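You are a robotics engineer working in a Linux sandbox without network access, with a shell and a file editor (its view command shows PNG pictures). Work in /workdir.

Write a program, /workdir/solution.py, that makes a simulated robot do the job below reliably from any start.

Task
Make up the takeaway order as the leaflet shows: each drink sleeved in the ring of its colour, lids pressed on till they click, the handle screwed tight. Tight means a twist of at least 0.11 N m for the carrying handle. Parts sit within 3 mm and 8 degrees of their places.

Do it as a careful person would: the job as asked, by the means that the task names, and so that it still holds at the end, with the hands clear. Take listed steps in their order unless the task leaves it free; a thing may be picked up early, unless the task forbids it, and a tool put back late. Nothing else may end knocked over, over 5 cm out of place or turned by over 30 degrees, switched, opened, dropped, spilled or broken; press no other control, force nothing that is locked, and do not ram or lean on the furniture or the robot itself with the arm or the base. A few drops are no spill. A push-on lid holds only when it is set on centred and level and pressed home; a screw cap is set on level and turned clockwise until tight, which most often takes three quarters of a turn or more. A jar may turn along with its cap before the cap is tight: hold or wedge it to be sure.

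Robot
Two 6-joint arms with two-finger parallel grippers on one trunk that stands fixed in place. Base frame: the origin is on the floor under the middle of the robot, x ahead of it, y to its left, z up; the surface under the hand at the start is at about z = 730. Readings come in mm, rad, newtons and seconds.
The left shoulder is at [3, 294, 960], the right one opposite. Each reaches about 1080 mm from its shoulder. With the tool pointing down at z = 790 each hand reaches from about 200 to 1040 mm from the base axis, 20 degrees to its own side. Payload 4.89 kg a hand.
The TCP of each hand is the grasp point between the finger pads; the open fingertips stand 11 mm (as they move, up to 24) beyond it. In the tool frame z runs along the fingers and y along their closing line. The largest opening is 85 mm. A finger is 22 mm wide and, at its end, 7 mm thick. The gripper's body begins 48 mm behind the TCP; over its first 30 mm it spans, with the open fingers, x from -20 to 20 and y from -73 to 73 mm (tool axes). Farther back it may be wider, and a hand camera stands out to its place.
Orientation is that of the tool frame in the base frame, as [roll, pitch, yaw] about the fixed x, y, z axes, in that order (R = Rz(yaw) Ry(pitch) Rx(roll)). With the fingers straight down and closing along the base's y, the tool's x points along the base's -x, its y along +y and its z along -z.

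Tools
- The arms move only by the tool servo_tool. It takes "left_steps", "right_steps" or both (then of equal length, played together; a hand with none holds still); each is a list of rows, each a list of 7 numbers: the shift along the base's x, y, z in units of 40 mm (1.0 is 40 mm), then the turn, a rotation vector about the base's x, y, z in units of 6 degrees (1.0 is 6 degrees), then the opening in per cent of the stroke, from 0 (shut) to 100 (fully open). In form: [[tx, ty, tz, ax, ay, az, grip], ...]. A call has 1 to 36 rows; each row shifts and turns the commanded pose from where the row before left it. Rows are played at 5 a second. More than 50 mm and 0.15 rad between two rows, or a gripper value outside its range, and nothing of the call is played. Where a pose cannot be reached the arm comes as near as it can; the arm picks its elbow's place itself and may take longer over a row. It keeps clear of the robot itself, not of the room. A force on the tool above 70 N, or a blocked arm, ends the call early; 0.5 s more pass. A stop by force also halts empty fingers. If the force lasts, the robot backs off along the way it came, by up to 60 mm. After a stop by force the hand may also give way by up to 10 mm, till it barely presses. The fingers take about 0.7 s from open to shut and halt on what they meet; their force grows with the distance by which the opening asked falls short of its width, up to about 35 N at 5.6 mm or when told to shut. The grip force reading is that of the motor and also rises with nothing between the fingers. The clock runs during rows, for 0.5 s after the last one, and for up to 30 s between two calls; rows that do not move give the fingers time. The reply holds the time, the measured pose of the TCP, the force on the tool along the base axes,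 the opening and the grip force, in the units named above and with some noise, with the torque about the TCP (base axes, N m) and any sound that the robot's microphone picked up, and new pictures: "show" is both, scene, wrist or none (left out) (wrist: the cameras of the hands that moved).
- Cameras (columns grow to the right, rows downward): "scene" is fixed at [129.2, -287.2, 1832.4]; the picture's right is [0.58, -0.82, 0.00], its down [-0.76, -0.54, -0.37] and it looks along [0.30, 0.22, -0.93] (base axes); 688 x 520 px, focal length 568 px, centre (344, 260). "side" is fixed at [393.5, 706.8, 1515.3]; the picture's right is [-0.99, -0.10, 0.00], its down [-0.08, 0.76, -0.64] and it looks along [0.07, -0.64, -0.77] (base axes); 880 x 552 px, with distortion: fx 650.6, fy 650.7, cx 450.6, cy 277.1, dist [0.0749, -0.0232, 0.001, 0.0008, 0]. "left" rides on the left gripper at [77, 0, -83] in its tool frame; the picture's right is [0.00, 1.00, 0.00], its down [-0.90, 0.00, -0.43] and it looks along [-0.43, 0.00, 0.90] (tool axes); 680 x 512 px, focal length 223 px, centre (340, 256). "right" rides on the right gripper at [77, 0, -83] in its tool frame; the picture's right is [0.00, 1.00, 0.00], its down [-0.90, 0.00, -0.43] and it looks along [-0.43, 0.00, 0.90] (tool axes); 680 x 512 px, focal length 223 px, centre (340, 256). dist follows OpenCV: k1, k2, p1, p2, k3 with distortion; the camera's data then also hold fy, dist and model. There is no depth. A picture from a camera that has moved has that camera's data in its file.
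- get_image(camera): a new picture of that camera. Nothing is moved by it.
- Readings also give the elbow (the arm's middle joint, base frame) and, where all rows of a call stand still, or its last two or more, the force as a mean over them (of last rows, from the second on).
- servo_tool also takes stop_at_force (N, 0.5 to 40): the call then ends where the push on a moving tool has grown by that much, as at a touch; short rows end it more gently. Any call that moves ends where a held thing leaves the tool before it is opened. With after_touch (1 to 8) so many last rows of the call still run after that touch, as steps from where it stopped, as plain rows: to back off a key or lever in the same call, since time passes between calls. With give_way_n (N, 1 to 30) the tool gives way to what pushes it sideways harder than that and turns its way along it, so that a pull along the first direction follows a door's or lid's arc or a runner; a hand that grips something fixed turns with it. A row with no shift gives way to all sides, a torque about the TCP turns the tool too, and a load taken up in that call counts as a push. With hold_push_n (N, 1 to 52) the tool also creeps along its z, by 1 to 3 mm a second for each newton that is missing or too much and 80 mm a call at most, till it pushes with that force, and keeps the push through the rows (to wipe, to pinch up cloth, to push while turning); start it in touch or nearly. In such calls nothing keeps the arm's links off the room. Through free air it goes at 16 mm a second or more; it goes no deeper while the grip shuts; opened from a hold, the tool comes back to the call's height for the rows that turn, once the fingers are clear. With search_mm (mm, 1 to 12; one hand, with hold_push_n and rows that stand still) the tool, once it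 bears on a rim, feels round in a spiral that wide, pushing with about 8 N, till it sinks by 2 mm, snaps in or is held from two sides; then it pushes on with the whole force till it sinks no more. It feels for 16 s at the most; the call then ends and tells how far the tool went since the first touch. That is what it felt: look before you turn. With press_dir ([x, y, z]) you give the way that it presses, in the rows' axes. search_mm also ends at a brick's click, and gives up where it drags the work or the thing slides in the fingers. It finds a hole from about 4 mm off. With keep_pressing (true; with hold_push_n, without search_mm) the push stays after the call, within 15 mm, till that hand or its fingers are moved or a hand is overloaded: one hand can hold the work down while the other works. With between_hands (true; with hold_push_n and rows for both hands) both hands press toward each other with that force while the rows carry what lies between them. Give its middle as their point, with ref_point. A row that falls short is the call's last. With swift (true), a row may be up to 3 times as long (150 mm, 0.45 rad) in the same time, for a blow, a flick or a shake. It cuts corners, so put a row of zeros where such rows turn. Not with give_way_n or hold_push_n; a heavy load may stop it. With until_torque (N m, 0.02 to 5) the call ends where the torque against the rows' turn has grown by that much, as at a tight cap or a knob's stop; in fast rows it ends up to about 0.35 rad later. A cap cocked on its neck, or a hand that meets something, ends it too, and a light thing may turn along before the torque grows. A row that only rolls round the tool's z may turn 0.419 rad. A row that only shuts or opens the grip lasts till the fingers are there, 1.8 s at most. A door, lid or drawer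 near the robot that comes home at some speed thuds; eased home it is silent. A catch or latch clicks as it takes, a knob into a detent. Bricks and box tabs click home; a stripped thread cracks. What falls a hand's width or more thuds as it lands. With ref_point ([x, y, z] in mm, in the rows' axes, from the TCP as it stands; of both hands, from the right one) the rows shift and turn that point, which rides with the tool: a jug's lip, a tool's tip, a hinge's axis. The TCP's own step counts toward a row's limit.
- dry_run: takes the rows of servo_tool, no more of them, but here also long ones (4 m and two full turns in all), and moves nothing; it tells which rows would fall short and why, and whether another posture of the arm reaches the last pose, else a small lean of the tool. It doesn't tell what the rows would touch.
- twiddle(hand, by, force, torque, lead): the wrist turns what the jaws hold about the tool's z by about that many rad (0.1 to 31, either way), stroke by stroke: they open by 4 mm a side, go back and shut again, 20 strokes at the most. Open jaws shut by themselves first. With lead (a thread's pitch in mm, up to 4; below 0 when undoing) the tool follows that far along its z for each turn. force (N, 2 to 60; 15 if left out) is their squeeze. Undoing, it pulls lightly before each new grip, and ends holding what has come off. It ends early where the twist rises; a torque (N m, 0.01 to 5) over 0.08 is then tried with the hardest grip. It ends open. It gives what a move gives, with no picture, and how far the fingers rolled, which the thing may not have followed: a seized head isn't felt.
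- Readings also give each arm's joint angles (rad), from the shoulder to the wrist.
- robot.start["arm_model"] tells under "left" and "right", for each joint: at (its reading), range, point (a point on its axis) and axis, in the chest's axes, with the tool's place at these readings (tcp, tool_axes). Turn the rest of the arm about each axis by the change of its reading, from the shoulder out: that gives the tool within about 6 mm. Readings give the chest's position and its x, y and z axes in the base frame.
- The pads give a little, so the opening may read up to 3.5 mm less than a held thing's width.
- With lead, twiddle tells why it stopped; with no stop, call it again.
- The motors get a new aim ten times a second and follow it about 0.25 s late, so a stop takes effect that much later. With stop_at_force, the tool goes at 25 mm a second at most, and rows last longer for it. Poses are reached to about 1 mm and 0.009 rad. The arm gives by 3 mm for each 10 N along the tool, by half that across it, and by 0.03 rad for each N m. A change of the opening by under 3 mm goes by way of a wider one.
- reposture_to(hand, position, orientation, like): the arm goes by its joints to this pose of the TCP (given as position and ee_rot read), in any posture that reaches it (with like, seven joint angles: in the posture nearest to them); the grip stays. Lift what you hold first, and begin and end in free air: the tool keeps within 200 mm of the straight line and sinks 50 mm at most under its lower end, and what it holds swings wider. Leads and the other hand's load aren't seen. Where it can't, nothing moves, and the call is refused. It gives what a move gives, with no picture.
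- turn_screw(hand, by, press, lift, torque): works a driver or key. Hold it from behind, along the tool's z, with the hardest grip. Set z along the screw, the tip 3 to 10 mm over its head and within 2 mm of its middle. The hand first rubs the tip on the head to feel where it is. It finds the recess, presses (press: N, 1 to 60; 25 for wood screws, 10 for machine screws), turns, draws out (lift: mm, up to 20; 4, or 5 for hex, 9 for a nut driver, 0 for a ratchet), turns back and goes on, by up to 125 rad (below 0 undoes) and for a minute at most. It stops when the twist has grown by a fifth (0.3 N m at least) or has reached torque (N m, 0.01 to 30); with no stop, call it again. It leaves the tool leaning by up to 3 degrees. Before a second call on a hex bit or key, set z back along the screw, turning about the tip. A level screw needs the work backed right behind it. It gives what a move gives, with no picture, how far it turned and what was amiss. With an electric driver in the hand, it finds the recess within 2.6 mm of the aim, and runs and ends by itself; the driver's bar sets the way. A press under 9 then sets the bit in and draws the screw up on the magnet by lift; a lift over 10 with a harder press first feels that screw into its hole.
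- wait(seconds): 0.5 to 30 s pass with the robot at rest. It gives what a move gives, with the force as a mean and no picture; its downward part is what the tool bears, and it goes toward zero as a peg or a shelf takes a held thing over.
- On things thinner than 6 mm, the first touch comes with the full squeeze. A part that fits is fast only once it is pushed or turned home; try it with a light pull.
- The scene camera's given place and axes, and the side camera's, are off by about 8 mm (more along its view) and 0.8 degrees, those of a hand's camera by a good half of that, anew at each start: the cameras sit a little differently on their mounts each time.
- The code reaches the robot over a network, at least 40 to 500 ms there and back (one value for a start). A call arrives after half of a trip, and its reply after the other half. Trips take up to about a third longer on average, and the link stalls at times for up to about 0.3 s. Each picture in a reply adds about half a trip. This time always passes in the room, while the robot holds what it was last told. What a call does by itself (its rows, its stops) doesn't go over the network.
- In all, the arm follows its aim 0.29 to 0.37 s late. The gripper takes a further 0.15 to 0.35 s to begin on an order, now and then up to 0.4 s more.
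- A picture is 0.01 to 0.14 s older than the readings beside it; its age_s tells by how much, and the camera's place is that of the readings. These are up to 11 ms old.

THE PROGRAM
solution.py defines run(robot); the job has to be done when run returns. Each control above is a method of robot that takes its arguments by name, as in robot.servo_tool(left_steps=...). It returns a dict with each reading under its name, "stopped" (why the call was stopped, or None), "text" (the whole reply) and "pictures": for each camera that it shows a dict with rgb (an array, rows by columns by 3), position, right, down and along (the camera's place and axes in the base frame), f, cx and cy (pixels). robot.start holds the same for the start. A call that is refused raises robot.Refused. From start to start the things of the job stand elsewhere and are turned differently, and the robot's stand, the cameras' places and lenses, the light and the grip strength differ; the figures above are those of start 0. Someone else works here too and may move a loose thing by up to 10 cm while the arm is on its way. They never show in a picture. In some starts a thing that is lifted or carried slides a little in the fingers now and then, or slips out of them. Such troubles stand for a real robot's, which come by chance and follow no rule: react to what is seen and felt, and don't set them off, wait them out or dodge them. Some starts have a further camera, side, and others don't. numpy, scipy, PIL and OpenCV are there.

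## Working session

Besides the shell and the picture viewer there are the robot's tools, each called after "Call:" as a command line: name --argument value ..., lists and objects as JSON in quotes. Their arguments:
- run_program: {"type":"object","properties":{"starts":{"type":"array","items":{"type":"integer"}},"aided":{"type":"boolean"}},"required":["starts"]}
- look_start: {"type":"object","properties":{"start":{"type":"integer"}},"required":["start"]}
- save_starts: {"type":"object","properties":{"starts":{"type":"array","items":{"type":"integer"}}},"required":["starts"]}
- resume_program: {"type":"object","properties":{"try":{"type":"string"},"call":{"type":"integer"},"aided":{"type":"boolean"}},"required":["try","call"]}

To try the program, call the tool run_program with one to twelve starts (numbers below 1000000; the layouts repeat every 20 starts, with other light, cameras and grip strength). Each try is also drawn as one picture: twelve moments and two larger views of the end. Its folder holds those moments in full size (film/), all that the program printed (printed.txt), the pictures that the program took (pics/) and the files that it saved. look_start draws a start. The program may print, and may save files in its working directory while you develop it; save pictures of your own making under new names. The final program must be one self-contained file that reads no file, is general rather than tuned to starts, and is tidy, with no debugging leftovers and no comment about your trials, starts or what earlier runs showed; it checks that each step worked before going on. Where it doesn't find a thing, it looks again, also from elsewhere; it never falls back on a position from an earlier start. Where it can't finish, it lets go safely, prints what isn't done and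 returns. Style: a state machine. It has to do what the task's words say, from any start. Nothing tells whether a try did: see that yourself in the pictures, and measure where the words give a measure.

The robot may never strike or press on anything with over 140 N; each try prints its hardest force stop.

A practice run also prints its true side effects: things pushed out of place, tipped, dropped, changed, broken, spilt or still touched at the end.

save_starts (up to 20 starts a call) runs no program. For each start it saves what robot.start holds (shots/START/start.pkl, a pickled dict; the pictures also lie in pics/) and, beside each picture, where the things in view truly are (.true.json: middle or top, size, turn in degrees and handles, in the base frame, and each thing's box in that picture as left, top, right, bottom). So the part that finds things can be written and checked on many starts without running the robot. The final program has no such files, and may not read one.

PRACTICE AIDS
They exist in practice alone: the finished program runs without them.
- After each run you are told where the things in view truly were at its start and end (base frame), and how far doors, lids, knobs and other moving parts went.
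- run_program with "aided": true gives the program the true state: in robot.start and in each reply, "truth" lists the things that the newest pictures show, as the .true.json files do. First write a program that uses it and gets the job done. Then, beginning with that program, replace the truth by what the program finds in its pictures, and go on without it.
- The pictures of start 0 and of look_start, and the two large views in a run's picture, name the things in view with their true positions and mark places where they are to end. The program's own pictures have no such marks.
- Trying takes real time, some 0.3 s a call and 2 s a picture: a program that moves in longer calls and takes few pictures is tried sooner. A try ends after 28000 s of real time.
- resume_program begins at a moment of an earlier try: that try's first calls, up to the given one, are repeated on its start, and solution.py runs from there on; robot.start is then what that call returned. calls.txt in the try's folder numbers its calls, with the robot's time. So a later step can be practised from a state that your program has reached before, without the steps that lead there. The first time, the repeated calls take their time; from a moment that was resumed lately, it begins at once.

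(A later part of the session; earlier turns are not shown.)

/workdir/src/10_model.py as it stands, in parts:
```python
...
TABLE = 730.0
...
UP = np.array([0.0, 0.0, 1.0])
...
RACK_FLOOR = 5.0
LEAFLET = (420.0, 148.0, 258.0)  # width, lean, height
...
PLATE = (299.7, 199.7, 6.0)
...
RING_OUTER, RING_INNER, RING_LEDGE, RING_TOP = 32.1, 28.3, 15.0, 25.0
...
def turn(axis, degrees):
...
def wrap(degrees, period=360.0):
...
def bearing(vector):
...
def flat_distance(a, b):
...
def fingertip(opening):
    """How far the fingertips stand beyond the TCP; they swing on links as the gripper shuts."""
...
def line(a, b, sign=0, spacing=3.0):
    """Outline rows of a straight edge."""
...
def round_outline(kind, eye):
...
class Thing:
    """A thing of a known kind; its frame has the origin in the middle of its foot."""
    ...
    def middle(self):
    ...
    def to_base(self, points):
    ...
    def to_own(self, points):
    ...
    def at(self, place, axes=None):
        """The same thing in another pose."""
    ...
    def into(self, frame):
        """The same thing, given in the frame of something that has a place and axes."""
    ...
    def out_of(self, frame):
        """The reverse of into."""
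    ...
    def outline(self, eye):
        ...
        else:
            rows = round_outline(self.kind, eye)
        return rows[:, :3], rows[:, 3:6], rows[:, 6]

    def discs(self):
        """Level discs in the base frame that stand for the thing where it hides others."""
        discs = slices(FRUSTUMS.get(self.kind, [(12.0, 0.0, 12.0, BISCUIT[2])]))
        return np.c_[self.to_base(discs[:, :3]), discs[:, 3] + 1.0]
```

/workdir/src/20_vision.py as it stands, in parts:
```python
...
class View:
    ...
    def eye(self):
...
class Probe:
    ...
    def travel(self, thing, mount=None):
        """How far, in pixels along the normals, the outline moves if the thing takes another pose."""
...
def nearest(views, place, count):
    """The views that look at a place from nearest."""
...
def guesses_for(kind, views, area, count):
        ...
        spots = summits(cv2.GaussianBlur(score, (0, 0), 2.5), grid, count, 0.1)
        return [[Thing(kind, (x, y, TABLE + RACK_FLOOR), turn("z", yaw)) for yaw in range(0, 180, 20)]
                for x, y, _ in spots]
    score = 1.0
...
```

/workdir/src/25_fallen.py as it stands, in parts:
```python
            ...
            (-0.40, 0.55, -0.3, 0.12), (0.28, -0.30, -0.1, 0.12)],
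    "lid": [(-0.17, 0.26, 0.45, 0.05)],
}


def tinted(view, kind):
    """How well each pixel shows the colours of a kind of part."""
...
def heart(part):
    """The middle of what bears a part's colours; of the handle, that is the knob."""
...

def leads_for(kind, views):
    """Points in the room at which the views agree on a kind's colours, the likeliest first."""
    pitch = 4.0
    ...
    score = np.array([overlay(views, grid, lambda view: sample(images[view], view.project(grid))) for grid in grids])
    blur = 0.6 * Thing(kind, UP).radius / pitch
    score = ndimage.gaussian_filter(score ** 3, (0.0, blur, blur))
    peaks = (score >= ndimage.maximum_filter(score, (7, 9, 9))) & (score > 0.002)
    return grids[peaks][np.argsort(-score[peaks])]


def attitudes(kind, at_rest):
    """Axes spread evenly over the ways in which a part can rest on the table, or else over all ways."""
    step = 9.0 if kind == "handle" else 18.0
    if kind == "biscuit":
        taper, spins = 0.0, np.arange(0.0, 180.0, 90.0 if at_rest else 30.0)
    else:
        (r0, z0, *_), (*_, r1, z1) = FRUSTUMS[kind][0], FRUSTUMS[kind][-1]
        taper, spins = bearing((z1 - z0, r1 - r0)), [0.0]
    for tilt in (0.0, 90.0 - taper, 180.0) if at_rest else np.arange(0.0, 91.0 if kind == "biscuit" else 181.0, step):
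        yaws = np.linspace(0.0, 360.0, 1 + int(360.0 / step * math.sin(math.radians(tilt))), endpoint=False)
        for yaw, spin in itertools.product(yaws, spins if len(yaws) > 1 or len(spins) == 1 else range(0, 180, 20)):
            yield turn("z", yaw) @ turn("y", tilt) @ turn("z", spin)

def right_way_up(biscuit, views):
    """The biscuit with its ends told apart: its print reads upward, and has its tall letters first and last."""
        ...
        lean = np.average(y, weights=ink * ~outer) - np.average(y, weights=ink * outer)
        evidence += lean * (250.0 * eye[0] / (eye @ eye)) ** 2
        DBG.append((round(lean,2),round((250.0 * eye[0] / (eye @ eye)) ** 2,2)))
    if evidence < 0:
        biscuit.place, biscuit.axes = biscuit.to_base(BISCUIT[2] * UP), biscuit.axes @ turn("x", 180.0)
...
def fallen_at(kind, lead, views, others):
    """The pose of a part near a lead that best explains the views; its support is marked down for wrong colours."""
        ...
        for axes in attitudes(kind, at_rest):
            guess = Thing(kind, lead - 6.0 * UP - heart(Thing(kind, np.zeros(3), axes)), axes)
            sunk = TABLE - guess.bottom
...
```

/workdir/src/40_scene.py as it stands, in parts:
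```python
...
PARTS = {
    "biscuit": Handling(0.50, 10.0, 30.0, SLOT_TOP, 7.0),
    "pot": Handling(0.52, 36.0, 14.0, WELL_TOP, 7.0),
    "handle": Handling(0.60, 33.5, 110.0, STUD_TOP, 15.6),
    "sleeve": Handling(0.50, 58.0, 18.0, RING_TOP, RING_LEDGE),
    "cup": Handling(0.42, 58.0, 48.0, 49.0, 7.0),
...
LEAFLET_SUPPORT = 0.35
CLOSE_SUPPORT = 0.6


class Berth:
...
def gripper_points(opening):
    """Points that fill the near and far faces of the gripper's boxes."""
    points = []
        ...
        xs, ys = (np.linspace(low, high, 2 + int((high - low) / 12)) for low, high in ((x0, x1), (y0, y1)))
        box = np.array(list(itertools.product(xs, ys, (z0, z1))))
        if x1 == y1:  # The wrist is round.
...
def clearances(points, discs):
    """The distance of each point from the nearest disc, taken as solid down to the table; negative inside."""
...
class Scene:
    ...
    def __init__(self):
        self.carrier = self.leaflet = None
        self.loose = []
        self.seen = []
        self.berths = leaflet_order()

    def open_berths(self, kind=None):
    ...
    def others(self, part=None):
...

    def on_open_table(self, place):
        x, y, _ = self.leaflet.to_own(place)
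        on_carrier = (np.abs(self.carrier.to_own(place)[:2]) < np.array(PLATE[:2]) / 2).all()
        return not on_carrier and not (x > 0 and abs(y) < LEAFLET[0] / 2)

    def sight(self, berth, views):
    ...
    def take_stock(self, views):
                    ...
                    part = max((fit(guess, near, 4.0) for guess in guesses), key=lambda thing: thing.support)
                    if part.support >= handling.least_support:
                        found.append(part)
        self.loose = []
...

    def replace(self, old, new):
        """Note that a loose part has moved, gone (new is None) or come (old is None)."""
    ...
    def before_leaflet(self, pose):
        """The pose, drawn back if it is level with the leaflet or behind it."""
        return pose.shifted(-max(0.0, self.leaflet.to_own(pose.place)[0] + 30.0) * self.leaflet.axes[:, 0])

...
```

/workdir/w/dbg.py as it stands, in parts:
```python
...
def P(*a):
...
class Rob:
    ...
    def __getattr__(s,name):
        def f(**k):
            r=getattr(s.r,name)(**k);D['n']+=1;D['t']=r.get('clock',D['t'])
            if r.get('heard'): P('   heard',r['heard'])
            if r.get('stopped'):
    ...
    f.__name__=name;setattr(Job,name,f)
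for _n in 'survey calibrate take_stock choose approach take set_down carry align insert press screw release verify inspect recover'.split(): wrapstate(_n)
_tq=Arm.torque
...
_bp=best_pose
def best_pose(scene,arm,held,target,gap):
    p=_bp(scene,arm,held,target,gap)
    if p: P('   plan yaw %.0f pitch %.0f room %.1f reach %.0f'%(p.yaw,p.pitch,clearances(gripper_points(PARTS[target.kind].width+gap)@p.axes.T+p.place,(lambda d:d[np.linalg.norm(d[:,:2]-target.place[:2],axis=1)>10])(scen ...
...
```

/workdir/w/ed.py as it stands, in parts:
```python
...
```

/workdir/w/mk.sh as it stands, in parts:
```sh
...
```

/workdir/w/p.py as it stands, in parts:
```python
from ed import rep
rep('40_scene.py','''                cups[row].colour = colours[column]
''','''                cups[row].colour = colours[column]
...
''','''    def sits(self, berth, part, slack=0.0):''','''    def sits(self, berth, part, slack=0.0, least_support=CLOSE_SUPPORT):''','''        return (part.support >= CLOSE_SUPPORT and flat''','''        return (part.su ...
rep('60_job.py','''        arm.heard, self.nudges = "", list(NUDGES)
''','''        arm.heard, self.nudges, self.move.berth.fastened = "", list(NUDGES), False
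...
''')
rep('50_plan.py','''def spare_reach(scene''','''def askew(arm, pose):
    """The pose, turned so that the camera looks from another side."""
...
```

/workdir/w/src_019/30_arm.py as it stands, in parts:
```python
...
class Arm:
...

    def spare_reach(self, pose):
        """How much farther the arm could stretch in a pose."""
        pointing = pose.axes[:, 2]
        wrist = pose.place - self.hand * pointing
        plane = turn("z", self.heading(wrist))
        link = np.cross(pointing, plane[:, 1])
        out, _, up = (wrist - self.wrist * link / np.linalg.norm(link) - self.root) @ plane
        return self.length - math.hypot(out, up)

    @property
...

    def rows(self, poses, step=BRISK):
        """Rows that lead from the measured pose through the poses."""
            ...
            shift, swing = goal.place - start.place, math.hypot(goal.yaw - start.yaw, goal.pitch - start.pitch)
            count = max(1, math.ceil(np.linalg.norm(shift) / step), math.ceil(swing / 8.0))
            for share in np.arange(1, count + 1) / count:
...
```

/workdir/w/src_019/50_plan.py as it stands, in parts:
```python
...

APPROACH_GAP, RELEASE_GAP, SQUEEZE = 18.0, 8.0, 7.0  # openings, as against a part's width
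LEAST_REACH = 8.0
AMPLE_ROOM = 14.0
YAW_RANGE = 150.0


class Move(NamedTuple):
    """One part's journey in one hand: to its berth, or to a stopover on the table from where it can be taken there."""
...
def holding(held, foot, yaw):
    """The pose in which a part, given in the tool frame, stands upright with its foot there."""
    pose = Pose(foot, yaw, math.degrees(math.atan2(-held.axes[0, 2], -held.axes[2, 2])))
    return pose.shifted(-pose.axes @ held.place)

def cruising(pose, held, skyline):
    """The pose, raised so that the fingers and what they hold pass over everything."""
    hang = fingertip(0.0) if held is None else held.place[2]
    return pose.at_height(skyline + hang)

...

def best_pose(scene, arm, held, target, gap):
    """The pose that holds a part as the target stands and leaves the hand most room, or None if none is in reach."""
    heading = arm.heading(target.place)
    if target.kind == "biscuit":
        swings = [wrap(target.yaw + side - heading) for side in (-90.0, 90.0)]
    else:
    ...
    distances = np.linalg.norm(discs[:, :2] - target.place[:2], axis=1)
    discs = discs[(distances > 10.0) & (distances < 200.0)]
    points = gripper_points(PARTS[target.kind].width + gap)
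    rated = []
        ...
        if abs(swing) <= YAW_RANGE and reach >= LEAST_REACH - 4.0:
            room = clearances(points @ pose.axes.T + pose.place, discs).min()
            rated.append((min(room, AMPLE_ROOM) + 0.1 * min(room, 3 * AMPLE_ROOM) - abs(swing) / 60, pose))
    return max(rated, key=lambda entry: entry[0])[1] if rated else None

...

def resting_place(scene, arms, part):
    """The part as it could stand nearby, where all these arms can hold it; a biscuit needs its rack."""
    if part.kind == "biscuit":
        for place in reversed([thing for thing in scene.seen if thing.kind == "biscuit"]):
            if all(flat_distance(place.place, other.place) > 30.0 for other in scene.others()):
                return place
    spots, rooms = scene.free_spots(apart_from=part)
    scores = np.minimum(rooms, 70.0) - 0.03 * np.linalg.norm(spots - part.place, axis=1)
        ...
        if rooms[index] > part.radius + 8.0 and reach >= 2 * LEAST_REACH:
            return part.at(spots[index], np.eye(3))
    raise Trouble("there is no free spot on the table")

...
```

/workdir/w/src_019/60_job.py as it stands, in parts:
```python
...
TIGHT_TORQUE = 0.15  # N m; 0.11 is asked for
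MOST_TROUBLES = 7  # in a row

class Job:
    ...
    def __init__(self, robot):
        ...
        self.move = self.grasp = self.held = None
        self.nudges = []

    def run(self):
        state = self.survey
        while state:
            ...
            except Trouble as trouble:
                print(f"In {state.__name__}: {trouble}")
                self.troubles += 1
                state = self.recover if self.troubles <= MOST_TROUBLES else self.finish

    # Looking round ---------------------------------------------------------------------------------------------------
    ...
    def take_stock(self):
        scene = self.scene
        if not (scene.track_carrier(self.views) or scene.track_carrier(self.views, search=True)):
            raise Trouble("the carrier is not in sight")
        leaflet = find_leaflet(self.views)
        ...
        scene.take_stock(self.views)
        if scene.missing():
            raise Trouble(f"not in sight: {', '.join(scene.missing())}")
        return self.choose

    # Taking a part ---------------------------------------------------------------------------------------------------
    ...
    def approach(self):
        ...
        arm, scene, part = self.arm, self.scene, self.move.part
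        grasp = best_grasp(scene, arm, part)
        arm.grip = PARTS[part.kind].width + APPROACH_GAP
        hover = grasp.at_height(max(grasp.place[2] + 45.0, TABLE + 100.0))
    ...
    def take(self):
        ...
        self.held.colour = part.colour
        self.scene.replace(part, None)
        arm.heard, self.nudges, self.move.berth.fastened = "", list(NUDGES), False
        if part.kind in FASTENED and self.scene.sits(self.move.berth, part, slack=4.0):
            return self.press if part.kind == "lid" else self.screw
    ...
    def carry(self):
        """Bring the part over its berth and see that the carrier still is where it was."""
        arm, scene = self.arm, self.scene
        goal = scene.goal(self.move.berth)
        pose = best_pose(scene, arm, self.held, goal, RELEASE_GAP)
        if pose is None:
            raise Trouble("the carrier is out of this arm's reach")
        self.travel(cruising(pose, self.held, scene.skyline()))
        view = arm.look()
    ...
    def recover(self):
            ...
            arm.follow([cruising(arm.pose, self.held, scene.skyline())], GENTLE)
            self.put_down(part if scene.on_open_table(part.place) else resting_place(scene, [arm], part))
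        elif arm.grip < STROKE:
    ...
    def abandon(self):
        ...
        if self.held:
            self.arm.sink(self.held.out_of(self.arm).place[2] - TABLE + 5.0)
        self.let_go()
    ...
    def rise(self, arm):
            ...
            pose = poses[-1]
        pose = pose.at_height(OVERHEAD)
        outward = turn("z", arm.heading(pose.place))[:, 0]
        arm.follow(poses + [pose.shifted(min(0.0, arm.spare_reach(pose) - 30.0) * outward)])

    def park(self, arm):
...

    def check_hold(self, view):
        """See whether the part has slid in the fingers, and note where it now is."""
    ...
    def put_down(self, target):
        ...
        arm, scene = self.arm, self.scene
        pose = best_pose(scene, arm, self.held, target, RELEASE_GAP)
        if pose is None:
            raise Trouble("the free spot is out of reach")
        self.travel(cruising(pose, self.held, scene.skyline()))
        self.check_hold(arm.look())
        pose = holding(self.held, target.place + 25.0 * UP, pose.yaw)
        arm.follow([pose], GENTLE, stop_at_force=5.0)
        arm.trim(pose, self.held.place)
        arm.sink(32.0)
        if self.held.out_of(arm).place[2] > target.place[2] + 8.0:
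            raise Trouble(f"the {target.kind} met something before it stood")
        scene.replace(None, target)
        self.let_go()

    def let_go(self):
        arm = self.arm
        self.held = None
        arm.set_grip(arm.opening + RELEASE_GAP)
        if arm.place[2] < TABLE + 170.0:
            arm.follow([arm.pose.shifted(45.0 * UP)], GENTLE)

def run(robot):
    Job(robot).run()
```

```bash
cd /workdir/w && python3 - <<'E'
from ed import rep
s=open('/workdir/src/25_fallen.py').read()
a,b=s.index('def attitudes'),s.index('def right_way_up')
s=s[:a]+'''def attitudes(kind, at_rest):
    """Axes spread evenly over the ways in which a part can rest on the table, or else over all ways."""
    step = 9.0 if kind == "handle" else 18.0
    for tilt in RESTING_TILTS[kind] if at_rest else np.arange(0.0, max(90.0, *RESTING_TILTS[kind]) + 1.0, step):
        yaws = np.linspace(0.0, 360.0, 1 + int(360.0 / step * math.sin(math.radians(tilt))), endpoint=False)
        spins = range(0, 180, 90 if at_rest and tilt else 30) if kind == "biscuit" else [0]
        for yaw, spin in itertools.product(yaws, spins):
            yield turn("z", yaw) @ turn("y", tilt) @ turn("z", spin)


'''+s[b:]
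open('/workdir/src/25_fallen.py','w').write(s)
rep('25_fallen.py','''    "lid": [(-0.17, 0.26, 0.45, 0.05)],
}
''','''    "lid": [(-0.17, 0.26, 0.45, 0.05)],
}
RESTING_TILTS = {"biscuit": (0, 90), "pot": (0, 78, 180), "handle": (0, 90, 180), "sleeve": (0, 83, 180),
                 "cup": (0, 83, 180), "lid": (0,)}
''','''        evidence += lean * (250.0 * eye[0] / (eye @ eye)) ** 2
        DBG.append((round(lean,2),round((250.0 * eye[0] / (eye @ eye)) ** 2,2)))
''','''        evidence += lean * math.exp(-lean ** 2) * (250.0 * eye[0] / (eye @ eye)) ** 2
''')
E
cat > t18.py <<'E'
from fall import *
cv2.setNumThreads(1)
def one(r):
    R=Run(r);e=[e for e in R.states if e[2]=='take_stock'][-1];e=[f for f in R.states if f[1]==e[1] and f[2]=='choose'][0]
    sc,dd=R.scene(e[1]);V=[R.view(i) for i in dd['views']];o=[]
    for kind in PARTS:
        if not sc.open_berths(kind): continue
        L=leads_for(kind,V);L=L[clearances(L,sc.obstacles())>-7];L=np.array([l for l in L if all(flat_distance(l,t.place)>8 for t in sc.loose)])
        res=[]
        for l in L[:4]:
            near=sorted(V,key=lambda v:flat_distance(v.eye+100*v.given_axes[:,2],l))[:4]
            p=fallen_at(kind,l,near,sc.others());n=min(sc.others(),key=lambda t:flat_distance(t.place,p.middle))
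            res.append('%.2f'%p.support+(' %s t%.0f (%s %.0f)'%((p.middle-TABLE*UP).astype(int),p.tilt,n.kind[:3],flat_distance(n.place,p.middle)) if p.support>.45 else ''))
        o.append('%s %s %s'%(r[-2:],kind,' | '.join(res)))
    return '\n'.join(o)
import multiprocessing as mp
with mp.Pool(2) as P: print('\n'.join(P.map(one,['019_start82','019_start85','019_start93','019_start88','019_start94','019_start97'],1)))
E
OMP_NUM_THREADS=1 OPENBLAS_NUM_THREADS=1 timeout 570 python3 t18.py
```

```text
82 sleeve 0.81 [686 502  16] t3 (sle 1) | 0.58 [790  18  31] t10 (sle 4) | 0.63 [799  28  25] t164 (sle 10) | 0.26
82 cup 0.08 | 0.09 | 0.08 | 0.31
82 lid 0.36 | 0.11 | 0.19 | 0.08
85 pot 0.68 [ 937 -733   43] t125 (pot 470) | 0.48 [ 923 -681  119] t124 (pot 428) | 0.55 [1050   -1  116] t35 (cup 272) | 0.51 [ 400 -552   20] t77 (pot 161)
85 handle 0.26 | 0.21 | 0.22 | 0.28
85 sleeve 0.81 [ 700 -255   15] t5 (sle 2) | 0.57 [440 244  17] t0 (sle 0) | 0.37 | 0.21
85 cup 0.07 | 0.13 | 0.15 | 0.03
85 lid 0.06 | 0.23 | 0.28 | 0.48 [ 996 -735  107] t90 (pot 519)
93 lid 0.03 | 0.18 | 0.06 | 0.24
88 biscuit 0.44 | 0.76 [393  62  31] t1 (bis 1) | 0.50 [650  79  17] t101 (lid 235) | 0.26
88 pot 0.69 [ 873 -720  105] t132 (han 417) | 0.18 | 0.32 | 0.72 [306  43  15] t78 (bis 89)
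88 handle 0.30 | 0.34 | 0.18 | 0.22
88 sleeve 0.70 [617 439  17] t0 (sle 0) | 0.58 [657 339  17] t0 (sle 0) | 0.28 | 0.43
88 cup 0.42 | 0.45 | 0.48 [ 746 -746   45] t48 (han 379) | 0.46 [ 832 -701   96] t48 (han 377)
88 lid 0.00 | 0.11 | 0.00 | 0.01
94 cup 0.05 | 0.04 | 0.27 | 0.42
94 lid 0.10 | 0.03 | 0.29 | 0.17
97 biscuit 0.22 | 0.42 | 0.44 | 0.27
97 pot 0.58 [ 431 -750  112] t136 (sle 265) | 0.71 [ 489 -743  118] t136 (sle 250) | 0.71 [ 633 -750  113] t136 (lid 241) | 0.78 [ 949 -759  102] t136 (lid 380)
97 handle 0.29 | 0.31 | 0.23 | 0.38
97 sleeve 0.79 [854 428  17] t0 (sle 0) | 0.46 [713 242  17] t0 (sle 0) | 0.26 | 0.27
97 cup 0.46 [ 659 -769   71] t134 (lid 259) | 0.41 | 0.30 | 0.42
97 lid 0.20 | 0.18 | 0.25 | 0.57 [1098   30   61] t84 (han 292)
```

```bash
cd /workdir/w && cat > t19.py <<'E'
from fall import *
ims=[]
for r,l in (('019_start88',(306,43,20)),('019_start88',(873,-720,105)),('019_start97',(633,-750,113)),('019_start85',(937,-733,43))):
    R=Run(r);e=[e for e in R.states if e[2]=='choose'][0];sc,dd=R.scene(e[1]);V=[R.view(i) for i in dd['views']];l=np.array(l)+TABLE*UP
    near=sorted(V,key=lambda v:flat_distance(v.eye+100*v.given_axes[:,2],l))[:4]
    p=fallen_at('pot',l,near,[]);ims+=[crop(v,p,2,60) for v in near[:1]]
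mont.grid(ims,4,'a.png')
E
python3 t19.py
```

```text
(no output)
```

View /workdir/w/a.png

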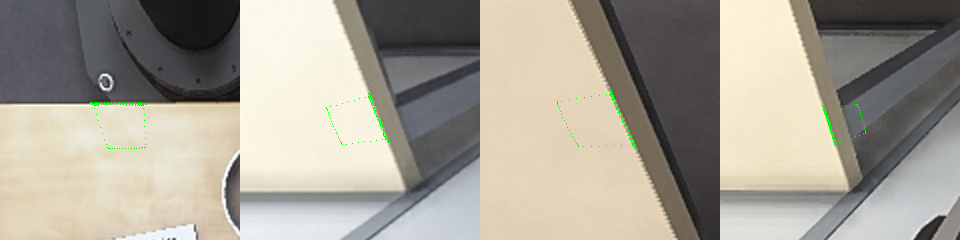

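```bash
cd /workdir/w && python3 - <<'E'
from ed import rep
rep('10_model.py','''            rows = round_outline(self.kind, eye)
''','''            rows = round_outline(self.kind, eye)
        if self.tilt > 30.0:  # Points that fall together, as on a rim seen edge-on, count only once.
            rays = rows[:, :3] - eye
            rays *= np.linalg.norm(eye) / np.linalg.norm(rays, axis=1, keepdims=True)
            rows = rows[np.unique(np.rint(rays / 2.5), axis=0, return_index=True)[1]]
''')
E
OMP_NUM_THREADS=1 OPENBLAS_NUM_THREADS=1 timeout 570 python3 t17.py | sort | cut -c10- | sed 's/\[\] //'
```

```text
0 biscuit [371.29 -71.22   4.  ] tilt 90 bottom 0.0 sup 0.89 6s
0 cup [ 596.56 -465.54   25.28] tilt 83 bottom 0.0 sup 0.77 4s
0 lid [556.9  -97.2   33.49] tilt 6 bottom 22.2 sup 0.77 2s
0 lid [656.52 -13.83  32.33] tilt 2 bottom 23.4 sup 0.79 2s
0 pot [ 482.02 -161.87   12.05] tilt 180 bottom 0.0 sup 0.84 3s
0 pot [483.47  27.29  12.05] tilt 180 bottom 0.0 sup 0.88 3s
0 pot [606.44 421.54  12.05] tilt 180 bottom 0.0 sup 0.89 3s
24 cup [ 605.78 -116.87   40.72] tilt 86 bottom 13.7 sup 0.71 4s
24 lid [615.95 138.84  23.45] tilt 1 bottom 14.7 sup 0.73 2s
24 pot [ 535.4  -434.47   15.22] tilt 78 bottom 0.0 sup 0.54 3s
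24 pot [ 765.7  -145.48   12.05] tilt 180 bottom 0.0 sup 0.74 3s
24 pot [480.04  92.68  12.05] tilt 180 bottom 0.0 sup 0.75 3s
24 pot [709.72 377.61  12.05] tilt 180 bottom 0.0 sup 0.68 3s
24 sleeve [ 410.29 -418.43   26.98] tilt 83 bottom 0.0 sup 0.81 3s
25 biscuit [737.36  23.82   4.  ] tilt 90 bottom 0.0 sup 0.90 6s
25 cup [733.62 405.38  32.85] tilt 180 bottom 0.0 sup 0.71 4s
25 handle [ 636.99 -135.75   17.  ] tilt 90 bottom 0.0 sup 0.82 8s
25 lid [480.09 -27.23  13.27] tilt 9 bottom 0.5 sup 0.89 2s
25 pot [ 596.1  -235.02   12.05] tilt 180 bottom 0.0 sup 0.67 3s
25 pot [384.75 484.28  12.05] tilt 180 bottom 0.0 sup 0.85 3s
25 pot [637.12 335.98  12.05] tilt 180 bottom 0.0 sup 0.90 3s
27 biscuit [569.99 -50.46  26.  ] tilt 0 bottom 0.0 sup 0.86 6s
27 biscuit [658.17 -20.6   23.53] tilt 93 bottom 9.6 sup 0.81 6s
27 cup [ 702.38 -499.78   89.25] tilt 51 bottom 52.5 sup 0.85 4s
27 lid [606.67  35.6   12.61] tilt 7 bottom 0.6 sup 0.84 2s
27 pot [ 796.3  -211.94   15.22] tilt 78 bottom 0.0 sup 0.80 3s
96 biscuit [516.95  -8.84  31.49] tilt 64 bottom 8.5 sup 0.89 6s
```

```bash
cd /workdir/w && sed -i "s/for kind in PARTS:/for kind in ('pot','biscuit','cup'):/" t18.py && OMP_NUM_THREADS=1 OPENBLAS_NUM_THREADS=1 timeout 570 python3 t18.py
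```

```text
82 cup 0.10 | 0.08 | 0.10 | 0.17
85 pot 0.56 [ 936 -733   44] t125 (pot 469) | 0.35 | 0.33 | 0.26
85 cup 0.09 | 0.12 | 0.16 | 0.07

88 pot 0.56 [ 894 -748  143] t62 (han 452) | 0.14 | 0.35 | 0.50 [306  45  15] t78 (bis 89)
88 biscuit 0.44 | 0.76 [393  62  31] t1 (bis 1) | 0.50 [645  91  20] t107 (lid 223) | 0.26
88 cup 0.18 | 0.31 | 0.24 | 0.26
94 cup 0.07 | 0.06 | 0.21 | 0.24
97 pot 0.38 | 0.59 [ 487 -739  122] t137 (sle 246) | 0.50 [ 616 -750  112] t137 (lid 244) | 0.34
97 biscuit 0.24 | 0.46 [769  22  12] t90 (han 136) | 0.45 | 0.34
97 cup 0.24 | 0.16 | 0.16 | 0.23
```

```bash
cd /workdir/w && python3 - <<'E'
from ed import rep
rep('10_model.py',
'''        return np.c_[self.to_base(discs[:, :3]), discs[:, 3] + 1.0]''',
'''        bulge = np.outer(discs[:, 3], UP) * math.sin(math.radians(self.tilt))
        return np.c_[self.to_base(discs[:, :3]) + bulge, discs[:, 3] + 1.0]''',
'stand for the thing where it hides others','stand for the thing where it hides others or is in the way')
rep('20_vision.py',
'''        return [[Thing(kind, (x, y, TABLE + RACK_FLOOR), turn("z", yaw)) for yaw in range(0, 180, 20)]
                for x, y, _ in spots]''',
'''        return [[Thing(kind, (x, y, TABLE + z), turn("z", yaw)) for yaw in range(0, 180, 20) for z in (RACK_FLOOR, 0.0)]
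                for x, y, _ in spots]''')
rep('25_fallen.py',
'''def leads_for(kind, views):
    """Points in the room at which the views agree on a kind's colours, the likeliest first."""''',
'''def leads_for(kind, views, lost_at):
    """Points in the room at which the views agree on a patch of a kind's colours, the likeliest first."""''',
'''    blur = 0.6 * Thing(kind, UP).radius / pitch
    score = ndimage.gaussian_filter(score ** 3, (0.0, blur, blur))
    peaks = (score >= ndimage.maximum_filter(score, (7, 9, 9))) & (score > 0.002)
    return grids[peaks][np.argsort(-score[peaks])]''',
'''    blur = np.array([0.0, 0.6, 0.6]) * Thing(kind, UP).radius / pitch
    score = ndimage.gaussian_filter(score ** 3, blur) - ndimage.gaussian_filter(score ** 3, 2.5 * blur)
    peaks = (score >= ndimage.maximum_filter(score, (7, 9, 9))) & (score > 0.001)
    nearness = np.exp(-np.linalg.norm((grids[peaks] - lost_at)[:, :2], axis=1) / 200.0)
    return grids[peaks][np.argsort(-score[peaks] * nearness)] - 6.0 * UP''',
'lead - 6.0 * UP - heart','lead - heart')
rep('30_arm.py',
'''    def spare_reach(self, pose):
        """How much farther the arm could stretch in a pose."""
        pointing = pose.axes[:, 2]
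        wrist = pose.place - self.hand * pointing
        plane = turn("z", self.heading(wrist))
        link = np.cross(pointing, plane[:, 1])
        out, _, up = (wrist - self.wrist * link / np.linalg.norm(link) - self.root) @ plane
        return self.length - math.hypot(out, up)
''','''    def wrist_joints(self, pose):
        """The middles of the wrist's three joints in a pose, from the hand's to the forearm's."""
        pointing = pose.axes[:, 2]
        last = pose.place - self.hand * pointing
        across = turn("z", self.heading(last))[:, 1]
        link = np.cross(pointing, across)
        second = last - self.wrist * link / np.linalg.norm(link)
        return np.array([last, second, second + self.side * self.offset * across])

    def spare_reach(self, pose):
        """How much farther the arm could stretch in a pose."""
        return self.length - np.linalg.norm(self.wrist_joints(pose)[-1] - self.root)

    def within_reach(self, pose):
        """The pose, drawn in if it is too far out."""
        return pose.shifted(min(0.0, self.spare_reach(pose) - 30.0) * turn("z", self.heading(pose.place))[:, 0])

    def can_follow(self, poses):
        try:
            reply = self.robot.dry_run(**{f"{self.name}_steps": self.rows(poses, 3 * BRISK, 24.0)})
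        except self.robot.Refused:
            return False
        return "fall short" not in reply["text"]
''',
'def rows(self, poses, step=BRISK):','def rows(self, poses, step=BRISK, degrees=8.0):',
'math.ceil(swing / 8.0)','math.ceil(swing / degrees)')
rep('40_scene.py',
'''    """Points that fill the near and far faces of the gripper's boxes."""''','''    """Points that fill the gripper's boxes."""''',
'itertools.product(xs, ys, (z0, z1))','itertools.product(xs, ys, np.linspace(z0, z1, 2 + int((z1 - z0) / 80)))',
'''        self.seen = []
''','''        self.seen = []
        self.doubted = None  # the part that the hand last went for in vain
''',
'''                    if part.support >= handling.least_support:
''','''                    doubted = self.doubted and flat_distance(part.place, self.doubted.place) < 6.0
                    if part.support >= handling.least_support and not doubted:
''',
'''    def replace(self, old, new):''','''    def could_lie(self, part):
        """Whether a part that was seen is not one of the known ones, and has something under it."""
        known = any(np.linalg.norm(other.middle - part.middle) < 0.8 * min(part.height, part.radius)
                    for other in self.others() if other.kind == part.kind)
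        borne = part.bottom < TABLE + RING_TOP or clearances(part.surface, self.obstacles()).min() < 8.0
        return borne and not known and not self.behind_leaflet(part.middle)

    def leads(self, kind, views, lost_at):
        """Places where a missing part may lie, leaving out those in the leaflet or in a known part."""
        return [lead for lead in leads_for(kind, views, lost_at) if not self.behind_leaflet(lead) and not any(
            flat_distance(lead, other.place) < other.radius - 6.0 and lead[2] < other.place[2] + other.height + 3.0
            for other in self.others())]

    def replace(self, old, new):''',
'''    def on_open_table(self, place):
        x, y, _ = self.leaflet.to_own(place)
        on_carrier = (np.abs(self.carrier.to_own(place)[:2]) < np.array(PLATE[:2]) / 2).all()
        return not on_carrier and not (x > 0 and abs(y) < LEAFLET[0] / 2)
''','''    def behind_leaflet(self, place):
        x, y, _ = self.leaflet.to_own(place)
        return x > 0 and abs(y) < LEAFLET[0] / 2

    def on_open_table(self, place):
        on_carrier = (np.abs(self.carrier.to_own(place)[:2]) < np.array(PLATE[:2]) / 2).all()
        return not on_carrier and not self.behind_leaflet(place)
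''',
'''        return pose.shifted(-max(0.0, self.leaflet.to_own(pose.place)[0] + 30.0) * self.leaflet.axes[:, 0])''',
'''        beyond = self.leaflet.to_own(pose.place)[0] + 30.0 + abs(pose.pitch)
        return pose.shifted(-max(0.0, beyond) * self.leaflet.axes[:, 0])''')
rep('50_plan.py',
'''YAW_RANGE = 150.0
''','''YAW_RANGE = 150.0
PITCH_RANGE = (-55.0, 35.0)  # in which the hand's body stays as high as its TCP
ARM_RADIUS = 70.0
''',
'''    """The pose in which a part, given in the tool frame, stands upright with its foot there."""
    pose = Pose(foot, yaw, math.degrees(math.atan2(-held.axes[0, 2], -held.axes[2, 2])))
''','''    """The pose in which a part, given in the tool frame, has its foot there and is as upright as the hand allows."""
    extra = 10.0 if held.height > 50.0 else 0.0
    pitch = math.degrees(math.atan2(-held.axes[0, 2], -held.axes[2, 2]))
    pose = Pose(foot, yaw, min(max(pitch, PITCH_RANGE[0] - extra), PITCH_RANGE[1] + extra))
''',
'''held.place[2]
    return pose.at_height''','''held.middle[2] + held.height / 2
    return pose.at_height''',
'''def best_pose(scene, arm, held, target, gap):''','''def arm_room(arm, pose, discs):
    """How far the hand's body, the wrist and the forearm keep from the discs and the table."""
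    joints = arm.wrist_joints(pose)
    joints = np.vstack([joints, joints[-1] + np.outer((0.15, 0.3), arm.root - joints[-1])])
    body = HAND_BODY @ pose.axes.T + pose.place
    near = discs[np.linalg.norm(discs[:, :2] - pose.place[:2], axis=1) < 280.0]
    return min(clearances(body, near).min(), clearances(joints, discs).min() - ARM_RADIUS,
               joints[:, 2].min() - TABLE - RING_TOP - ARM_RADIUS)


def first_workable(scene, arm, rated, discs):
    """The best of the rated poses, or None; a much pitched one has to leave the arm room and pass a dry run."""
    for _, pose in sorted(rated, key=lambda entry: -entry[0]):
        path = [cruising(pose, None, scene.skyline() + 40.0), pose]
        if abs(pose.pitch) < 25.0 or (arm_room(arm, pose, discs) > 3.0 and arm.can_follow(path)):
            return pose
    return None


def best_pose(scene, arm, held, target, gap):''',
'''    discs = discs[(distances > 10.0) & (distances < 200.0)]
''','''    near = discs[(distances > 10.0) & (distances < 200.0)]
''',
'pose.axes.T + pose.place, discs).min()\n            rated','pose.axes.T + pose.place, near).min()\n            rated',
'''    return max(rated, key=lambda entry: entry[0])[1] if rated else None''','''    return first_workable(scene, arm, rated, discs)''',
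'''def resting_place(scene, arms, part):
    """The part as it could stand nearby, where all these arms can hold it; a biscuit needs its rack."""
    if part.kind == "biscuit":
        for place in reversed([thing for thing in scene.seen if thing.kind == "biscuit"]):
            if all(flat_distance(place.place, other.place) > 30.0 for other in scene.others()):
                return place
''','''def breadth(part, pose):
    """The part's extent along the fingers' closing line."""
    return np.ptp(part.surface @ pose.axes[:, 1])


def rescue_grasp(scene, arm, part):
    """The pose in which to take a fallen part by its middle, so that pitching the hand brings it most nearly upright."""
    if part.kind == "biscuit":
        yaws = [bearing(axis) + side for axis in part.axes.T[:2] if abs(axis[2]) < 0.75 for side in (-90.0, 90.0)]
    else:
        yaws = bearing(part.axes[:, 2]) + np.arange(0.0, 360.0, 180.0 if 20.0 < part.tilt < 160.0 else 15.0)
    aim, floor = part.to_base(max(17.0, part.height / 2) * UP), max(TABLE, part.bottom) + 1.5
    heading, discs, rated = arm.heading(aim), scene.obstacles(), []
    near = discs[np.linalg.norm(discs[:, :2] - aim[:2], axis=1) < 200.0]
    for swing, pitch in itertools.product(wrap(np.array(yaws) - heading), np.linspace(*PITCH_RANGE, 19)):
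        pose = Pose(aim, heading + swing, pitch)
        width = breadth(part, pose)
        pose = pose.shifted((9.0 - fingertip(width)) * pose.axes[:, 2])
        corner = aim[2] + 9.0 * pose.axes[2, 2] - 11.0 * abs(pose.axes[2, 0])
        pose = pose.shifted(max(0.0, floor - corner) * UP)
        reach = arm.spare_reach(cruising(pose, None, scene.skyline() + 40.0))
        palm = clearances(HAND_BODY @ pose.axes.T + pose.place, part.discs()).min()
        if abs(swing) <= YAW_RANGE and reach >= LEAST_REACH and palm > 0.0:
            room = clearances(gripper_points(width + RESCUE_GAP) @ pose.axes.T + pose.place, near).min()
            held = part.into(pose)
            tilt = held.out_of(holding(held, aim, 0.0)).tilt
            rated.append((min(room, 6.0) - tilt / 8 - abs(pitch) / 60 - abs(swing) / 150, pose))
    pose = first_workable(scene, arm, rated, discs)
    if pose is None:
        raise Trouble(f"the fallen {part.kind} is out of reach")
    return pose


def resting_place(scene, arms, part, held=None):
    """The part as it could stand nearby, where all these arms can take it and the first can put it as it is held."""
''',
'''            return part.at(spots[index], np.eye(3))
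''','''            target = part.at(spots[index], np.eye(3))
            if held is None or best_pose(scene, arms[0], held, target, APPROACH_GAP):
                return target
''',
'''    if target.kind == "biscuit":
        swings''','''    if target.kind == "biscuit" and not any_yaw:
        swings''',
'def best_pose(scene, arm, held, target, gap):','def best_pose(scene, arm, held, target, gap, any_yaw=False):',
'held, target, APPROACH_GAP):\n                return target','held, target, APPROACH_GAP, any_yaw=True):\n                return target',
'APPROACH_GAP, RELEASE_GAP, SQUEEZE = 18.0, 8.0, 7.0','APPROACH_GAP, RESCUE_GAP, RELEASE_GAP, SQUEEZE = 18.0, 14.0, 8.0, 7.0',
'ARM_RADIUS = 70.0\n','ARM_RADIUS = 70.0\nHAND_BODY = np.array([point for point in gripper_points(STROKE) if point[2] <= -48.0])\n')
rep('60_job.py',
'MOST_TROUBLES = 7','MOST_TROUBLES = 10',
'''        self.nudges = []

''','''        self.nudges = []
        self.let_go_at = np.array([*np.mean(SURVEY_STOPS, axis=0), TABLE])

''',
'''                print(f"In {state.__name__}: {trouble}")
                self.troubles += 1
                state = self.recover if self.troubles <= MOST_TROUBLES else self.finish
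''','''                state = self.setback(f"In {state.__name__}: {trouble}")

    def setback(self, report):
        print(report)
        self.troubles += 1
        return self.recover if self.troubles <= MOST_TROUBLES else self.finish
''',
'''        if scene.missing():
            raise Trouble(f"not in sight: {', '.join(scene.missing())}")
        return self.choose
''','''        return self.search if scene.missing() else self.choose

    # A part that has fallen ------------------------------------------------------------------------------------------

    def search(self):
        """Look for a missing part in any pose, first in the survey's pictures and then from close by."""
        scene, kind = self.scene, self.scene.missing()[0]
        for lead in scene.leads(kind, self.views, self.let_go_at)[:8]:
            far = nearest(self.views, lead, 4)
            part = fallen_at(kind, lead, far, scene.others())
            if part.support < FALLEN_SUPPORT - 0.15 or not scene.could_lie(part):
                continue
            self.use(rescuer(scene, self.arms, part, self.troubles))
            close = self.look_around(Pose(part.middle).at_height(TABLE + 175.0))
            part = fallen_at(kind, heart(part), close + far[:2], scene.others())
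            if part.support >= FALLEN_SUPPORT and scene.could_lie(part):
                self.move = Move(self.arm, part, scene.open_berths(kind)[0])
                return self.retrieve
        raise Trouble(f"a {kind} is not in sight")

    def retrieve(self):
        """Take the fallen part as deep as the fingers get."""
        arm, part = self.arm, self.move.part
        grasp = rescue_grasp(self.scene, arm, part)
        width = breadth(part, grasp)
        arm.grip = min(STROKE, width + RESCUE_GAP)
        self.travel(grasp.shifted(70.0 * UP))
        arm.follow([grasp.shifted(30.0 * UP)], GENTLE, stop_at_force=5.0)
        arm.trim(grasp.shifted(30.0 * UP), tolerance=0.7)
        if arm.sink(arm.place[2] - grasp.place[2]):
            arm.follow([arm.pose.shifted((1.0 + fingertip(width) - fingertip(arm.grip)) * UP)], GENTLE)
        arm.set_grip(0.0)
        if arm.opening < 4.0:
            raise Trouble(f"the fingers missed the fallen {part.kind}")
        self.held = part.into(arm)
        arm.follow([arm.pose.shifted(30.0 * UP)], GENTLE)
        return self.stand_up

    def stand_up(self):
        """Put it on a free spot, turned toward upright; a new survey shows whether it needs a second turn."""
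        self.put_down(resting_place(self.scene, [self.arm], self.move.part, self.held))
        return self.setback(f"A fallen {self.move.part.kind} was picked up and put on the table.")
''',
'''        grasp = best_grasp(scene, arm, part)
''','''        scene.doubted = part
        grasp = best_grasp(scene, arm, part)
''',
'''        self.scene.replace(part, None)
''','''        self.scene.replace(part, None)
        self.scene.doubted = None
''',
'''        arm, scene = self.arm, self.scene
        views = []
        for swing in (-100.0, 0.0, 100.0):
            self.travel(Pose(scene.carrier.place + 200.0 * UP, arm.heading(scene.carrier.place) + swing))
            views.append(arm.look())
''','''        scene = self.scene
        views = self.look_around(Pose(scene.carrier.place + 200.0 * UP))
''',
'''            self.put_down(part if scene.on_open_table(part.place) else resting_place(scene, [arm], part))''',
'''            stood = scene.on_open_table(part.place) and part.tilt < 1.0
            self.put_down(part if stood else resting_place(scene, [arm], part, self.held))''',
'''        pose = pose.at_height(OVERHEAD)
        outward = turn("z", arm.heading(pose.place))[:, 0]
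        arm.follow(poses + [pose.shifted(min(0.0, arm.spare_reach(pose) - 30.0) * outward)])
''','''        arm.follow(poses + [arm.within_reach(pose.at_height(OVERHEAD)._replace(pitch=0.0))])
''',
'''    def check_hold(self, view):''','''    def look_around(self, pose):
        """Take pictures from three sides, with the hand as near to a pose as it can safely be."""
        arm, views = self.arm, []
        pose = arm.within_reach(self.scene.before_leaflet(pose))
        for swing in (-100.0, 0.0, 100.0):
            self.travel(pose._replace(yaw=arm.heading(pose.place) + swing))
            views.append(arm.look())
        return views

    def check_hold(self, view):''',
'''        pose = best_pose(scene, arm, self.held, target, RELEASE_GAP)
        if pose is None:
            raise Trouble("the free''','''        pose = best_pose(scene, arm, self.held, target, APPROACH_GAP, any_yaw=target is not self.move.part)
        if pose is None:
            raise Trouble("the free''',
'''        pose = holding(self.held, target.place + 25.0 * UP, pose.yaw)
''','''        pose = holding(self.held, target.place, pose.yaw)
        pose = pose.shifted((target.place[2] + 25.0 - self.held.out_of(pose).bottom) * UP)
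''',
'self.held.out_of(arm).place[2] > target.place[2] + 8.0','self.held.out_of(arm).bottom > target.place[2] + 12.0',
'''        scene.replace(None, target)
        self.let_go()

    def let_go(self):
        arm = self.arm
        self.held = None
        arm.set_grip(arm.opening + RELEASE_GAP)
''','''        scene.replace(None, target)
        self.let_go(2 * target.radius + RESCUE_GAP)

    def let_go(self, opening=0.0):
        arm = self.arm
        self.held, self.let_go_at = None, arm.place
        arm.set_grip(max(opening, arm.opening + RELEASE_GAP))
''',
'self.arm.sink(self.held.out_of(self.arm).place[2] - TABLE + 5.0)','self.arm.sink(self.held.out_of(self.arm).bottom - TABLE + 5.0)')
rep('40_scene.py','CLOSE_SUPPORT = 0.6\n','CLOSE_SUPPORT = 0.6\nFALLEN_SUPPORT = 0.55\n',
'''        self.loose = []
        for part in sorted(found''','''        self.loose, self.doubted = [], None
        for part in sorted(found''')
rep('50_plan.py','def rescue_grasp(','''def rescuer(scene, arms, part, attempt):
    """The arm to pick a fallen part up with; where both reach it with ease, they take turns."""
    reaches = {arm: spare_reach(scene, arm, part.kind, part.middle) for arm in arms}
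    able = [arm for arm in arms if reaches[arm] > 150.0] or [max(arms, key=reaches.get)]
    return able[attempt % len(able)]


def rescue_grasp(''')
s=open('dbg.py').read()
s=s.replace("take_stock choose approach","take_stock search retrieve stand_up choose approach")
s=s.replace("def best_pose(scene,arm,held,target,gap):\n    p=_bp(scene,arm,held,target,gap)","def best_pose(scene,arm,held,target,gap,any_yaw=False):\n    p=_bp(scene,arm,held,target,gap,any_yaw)")
s=s.replace("def run(robot):","""_fa=fallen_at
def fallen_at(kind,lead,views,others):
    r=_fa(kind,lead,views,others);D['log'].append(('fit',D['n'],'fallen',[v.id for v in views],lead,T(r),[T(o) for o in others]))
    P('   fallen',kind,len(views),'lead',lead,'mid',r.middle,'tilt %.0f bottom %.1f sup %.2f'%(r.tilt,r.bottom-TABLE,r.support));return r
_rg=rescue_grasp
def rescue_grasp(scene,arm,part):
    p=_rg(scene,arm,part);h=part.into(p)
    P('   rescue',arm.name,p.place,'yaw %.0f pitch %.0f room %.1f arm room %.0f rest tilt %.0f'%(p.yaw,p.pitch,clearances(gripper_points(breadth(part,p)+RESCUE_GAP)@p.axes.T+p.place,scene.obstacles()).min(),arm_room(arm,p,scene.obstacles()),h.out_of(holding(h,p.place,0.)).tilt));return p
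def run(robot):""")
s=s.replace("            if r.get('heard')","            if name=='dry_run' and 'short' in r['text']: P('   dry',r['text'][r['text'].find('('):][:70])\n            if r.get('heard')")
open('dbg.py','w').write(s)
E
cat > t20.py <<'E'
from fall import *
cv2.setNumThreads(1)
class Rb:
    start=pickle.load(open('/workdir/shots/0/start.pkl','rb'));Refused=KeyError
    def dry_run(s,**k): assert len(list(k.values())[0])<=36;return {'text':'ok'}
def one(r):
    R,V=load(r);V=V[:12];sc,_=R.scene(60);sc.track_carrier(V);arms=[Arm(Rb(),h) for h in('left','right')];o=[]
    if '018' in r:
        for b in sc.berths: b.part=None
    sc.take_stock(V)
    for c in CASES[r]:
        t0=time.time();L=sc.leads(c[0],V,np.array([c[1]+50,c[2]+50,0]));d=[flat_distance(l,c[1:]) for l in L];i=int(np.argmax(np.array(d)<(70 if c[0]=='handle' else 25)))
        if d[i]>70: o.append('%s %s no lead'%(r[-2:],c[0]));continue
        p=fallen_at(c[0],L[i],nearest(V,L[i],4),sc.others());t1=time.time();s='%s %s rank %d tilt %.0f sup %.2f lie %d'%(r[-2:],c[0],i,p.tilt,p.support,sc.could_lie(p))
        try:
            arm=rescuer(sc,arms,p,0);g=rescue_grasp(sc,arm,p);h=p.into(g);t2=time.time();t=resting_place(sc,[arm],p,h);q=best_pose(sc,arm,h,t,18,True)
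            s+=' | %s sw %.0f p %.0f room %.0f/%.0f -> %.0f away sw %.0f p %.0f tilt %.0f room %.0f %.0f+%.0f+%.0fs'%(arm.name[0],g.yaw-arm.heading(g.place),g.pitch,clearances(gripper_points(breadth(p,g)+RESCUE_GAP)@g.axes.T+g.place,sc.obstacles()).min(),arm_room(arm,g,sc.obstacles()),flat_distance(t.place,p.middle),q.yaw-arm.heading(q.place),q.pitch,h.out_of(q).tilt,arm_room(arm,q,sc.obstacles()),t1-t0,t2-t1,time.time()-t2)
        except Trouble as e: s+=' '+str(e)
        o.append(s)
    return '\n'.join(o)
import multiprocessing as mp
with mp.Pool(2) as P: print('\n'.join(P.map(one,list(CASES),1)))
E
OMP_NUM_THREADS=1 OPENBLAS_NUM_THREADS=1 timeout 570 python3 t20.py
```

```text
t0 pot rank 0 tilt 177 sup 0.94 lie 1 | l sw 0 p 35 room 76/51 -> 61 away sw 25 p -55 tilt 88 room 47 3+0+0s
t0 pot rank 0 tilt 180 sup 0.88 lie 1 | l sw -0 p 35 room 38/32 -> 54 away sw -90 p -55 tilt 90 room 41 3+0+0s
t0 pot rank 0 tilt 180 sup 0.78 lie 1 | l sw -91 p 35 room 9/9 -> 138 away sw 125 p -55 tilt 90 room 5 3+0+0s
t0 cup rank 0 tilt 83 sup 0.71 lie 1 | r sw 89 p 20 room 13/23 -> 116 away sw -59 p -63 tilt 0 room 52 14+0+0s
t0 biscuit rank 0 tilt 90 sup 0.87 lie 1 | l sw 49 p 25 room 29/43 -> 116 away sw -10 p -65 tilt 0 room 35 7+0+0s
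t0 lid rank 0 tilt 1 sup 0.81 lie 1 | l sw -6 p 0 room 12/74 -> 229 away sw 0 p -0 tilt 1 room 58 3+1+0s
t0 lid rank 0 tilt 9 sup 0.77 lie 1 | l sw -67 p 0 room 13/73 -> 189 away sw -55 p -9 tilt 0 room 18 3+0+0s
24 pot rank 0 tilt 180 sup 0.71 lie 1 | l sw -7 p 35 room 9/20 -> 3 away sw 25 p -55 tilt 90 room 52 3+0+0s
24 pot rank 0 tilt 180 sup 0.77 lie 1 | l sw 35 p -55 room 7/7 -> 183 away sw 60 p 35 tilt 90 room 45 3+0+0s
24 pot rank 0 tilt 180 sup 0.71 lie 1 | r sw -3 p 30 room 18/6 -> 107 away sw 55 p -55 tilt 95 room 20 3+1+0s
24 pot rank 0 tilt 78 sup 0.59 lie 1 | r sw 98 p 25 room 115/116 -> 17 away sw -20 p -53 tilt 0 room 43 12+0+0s
24 sleeve rank 0 tilt 83 sup 0.83 lie 1 | r sw 67 p 30 room 99/133 -> 32 away sw 0 p -53 tilt 0 room 74 4+0+0s
24 cup rank 0 tilt 86 sup 0.72 lie 1 | r sw 91 p 25 room 38/41 -> 138 away sw -39 p -61 tilt 0 room 21 6+0+0s
24 lid rank 0 tilt 1 sup 0.72 lie 1 | l sw 1 p 0 room 7/65 -> 95 away sw 10 p -1 tilt 1 room 57 3+1+0s
25 pot rank 0 tilt 180 sup 0.85 lie 1 | l sw -4 p 35 room 44/44 -> 86 away sw 10 p -55 tilt 90 room 48 5+1+0s
25 pot rank 0 tilt 180 sup 0.87 lie 1 | l sw -51 p 35 room 6/6 -> 69 away sw 40 p -55 tilt 90 room 38 5+1+0s
25 pot rank 0 tilt 180 sup 0.89 lie 1 | r sw -19 p -40 room 6/11 -> 89 away sw -120 p 35 tilt 105 room 35 4+1+0s
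25 cup rank 0 tilt 180 sup 0.87 lie 1 | l sw 6 p 35 room 8/8 -> 28 away sw 82 p -65 tilt 80 room 17 5+1+0s
25 biscuit rank 0 tilt 90 sup 0.91 lie 1 | l sw 9 p 25 room 18/25 -> 179 away sw 114 p -65 tilt 0 room 6 7+0+0s
25 handle rank 1 tilt 90 sup 0.85 lie 1 | r sw 89 p 20 room 7/7 -> 14 away sw 40 p -65 tilt 5 room 12 10+0+0s
25 lid no lead
27 pot rank 0 tilt 78 sup 0.78 lie 1 | r sw -10 p -25 room 34/34 -> 78 away sw -10 p 35 tilt 18 room 9 4+0+0s
27 biscuit no lead
27 biscuit rank 0 tilt 88 sup 0.80 lie 1 | l sw 5 p -30 room -13/42 -> 178 away sw -0 p 45 tilt 13 room 42 7+0+0s
27 lid no lead
27 cup rank 3 tilt 50 sup 0.82 lie 1 | r sw -14 p 0 room 20/75 -> 105 away sw 94 p -50 tilt 0 room 23 4+0+0s
96 biscuit rank 0 tilt 64 sup 0.83 lie 1 | l sw -98 p -55 room -3/21 -> 218 away sw -85 p 8 tilt 12 room 34 7+0+0s
```

```bash
cd /workdir/w && cat > e4.py <<'E'
_carry=Job.carry
DROP={'biscuit':.7,'pot':.5,'handle':.8,'sleeve':.35,'cup':.4,'lid':.4}
def carry(j):
    sc,arm,b=j.scene,j.arm,j.move.berth
    rng=D.setdefault('rng',np.random.default_rng(int(sc.carrier.place[0]*1000)));done=D.setdefault('dropped',{})
    k=done.setdefault(b.kind,set());n=len(sc.open_berths(b.kind))
    if n in k or k.add(n) or rng.random()>DROP[b.kind]: return _carry(j)
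    pose=best_pose(sc,arm,j.held,sc.goal(b),RELEASE_GAP)
    goal=cruising(pose,j.held,sc.skyline());start=arm.pose.at_height(goal.place[2])
    rows=arm.rows([start,sc.before_leaflet(start),sc.before_leaflet(goal),goal],STEADY)+[arm.row()]*3
    k=int(rng.integers(1,len(rows)-3))
    arm.grip=arm.opening+4
    for r in rows[k:]: r[6]=arm.row()[6]
    arm.play(rows[:k+5]);j.held=None
    raise Trouble('DROP %s %d/%d %s'%(b.kind,k,len(rows)-3,arm.place.astype(int)))
Job.carry=carry
def print(*a): P('PRINT',*a)
E
sh mk.sh w/e4.py
```

```text
(no output)
```

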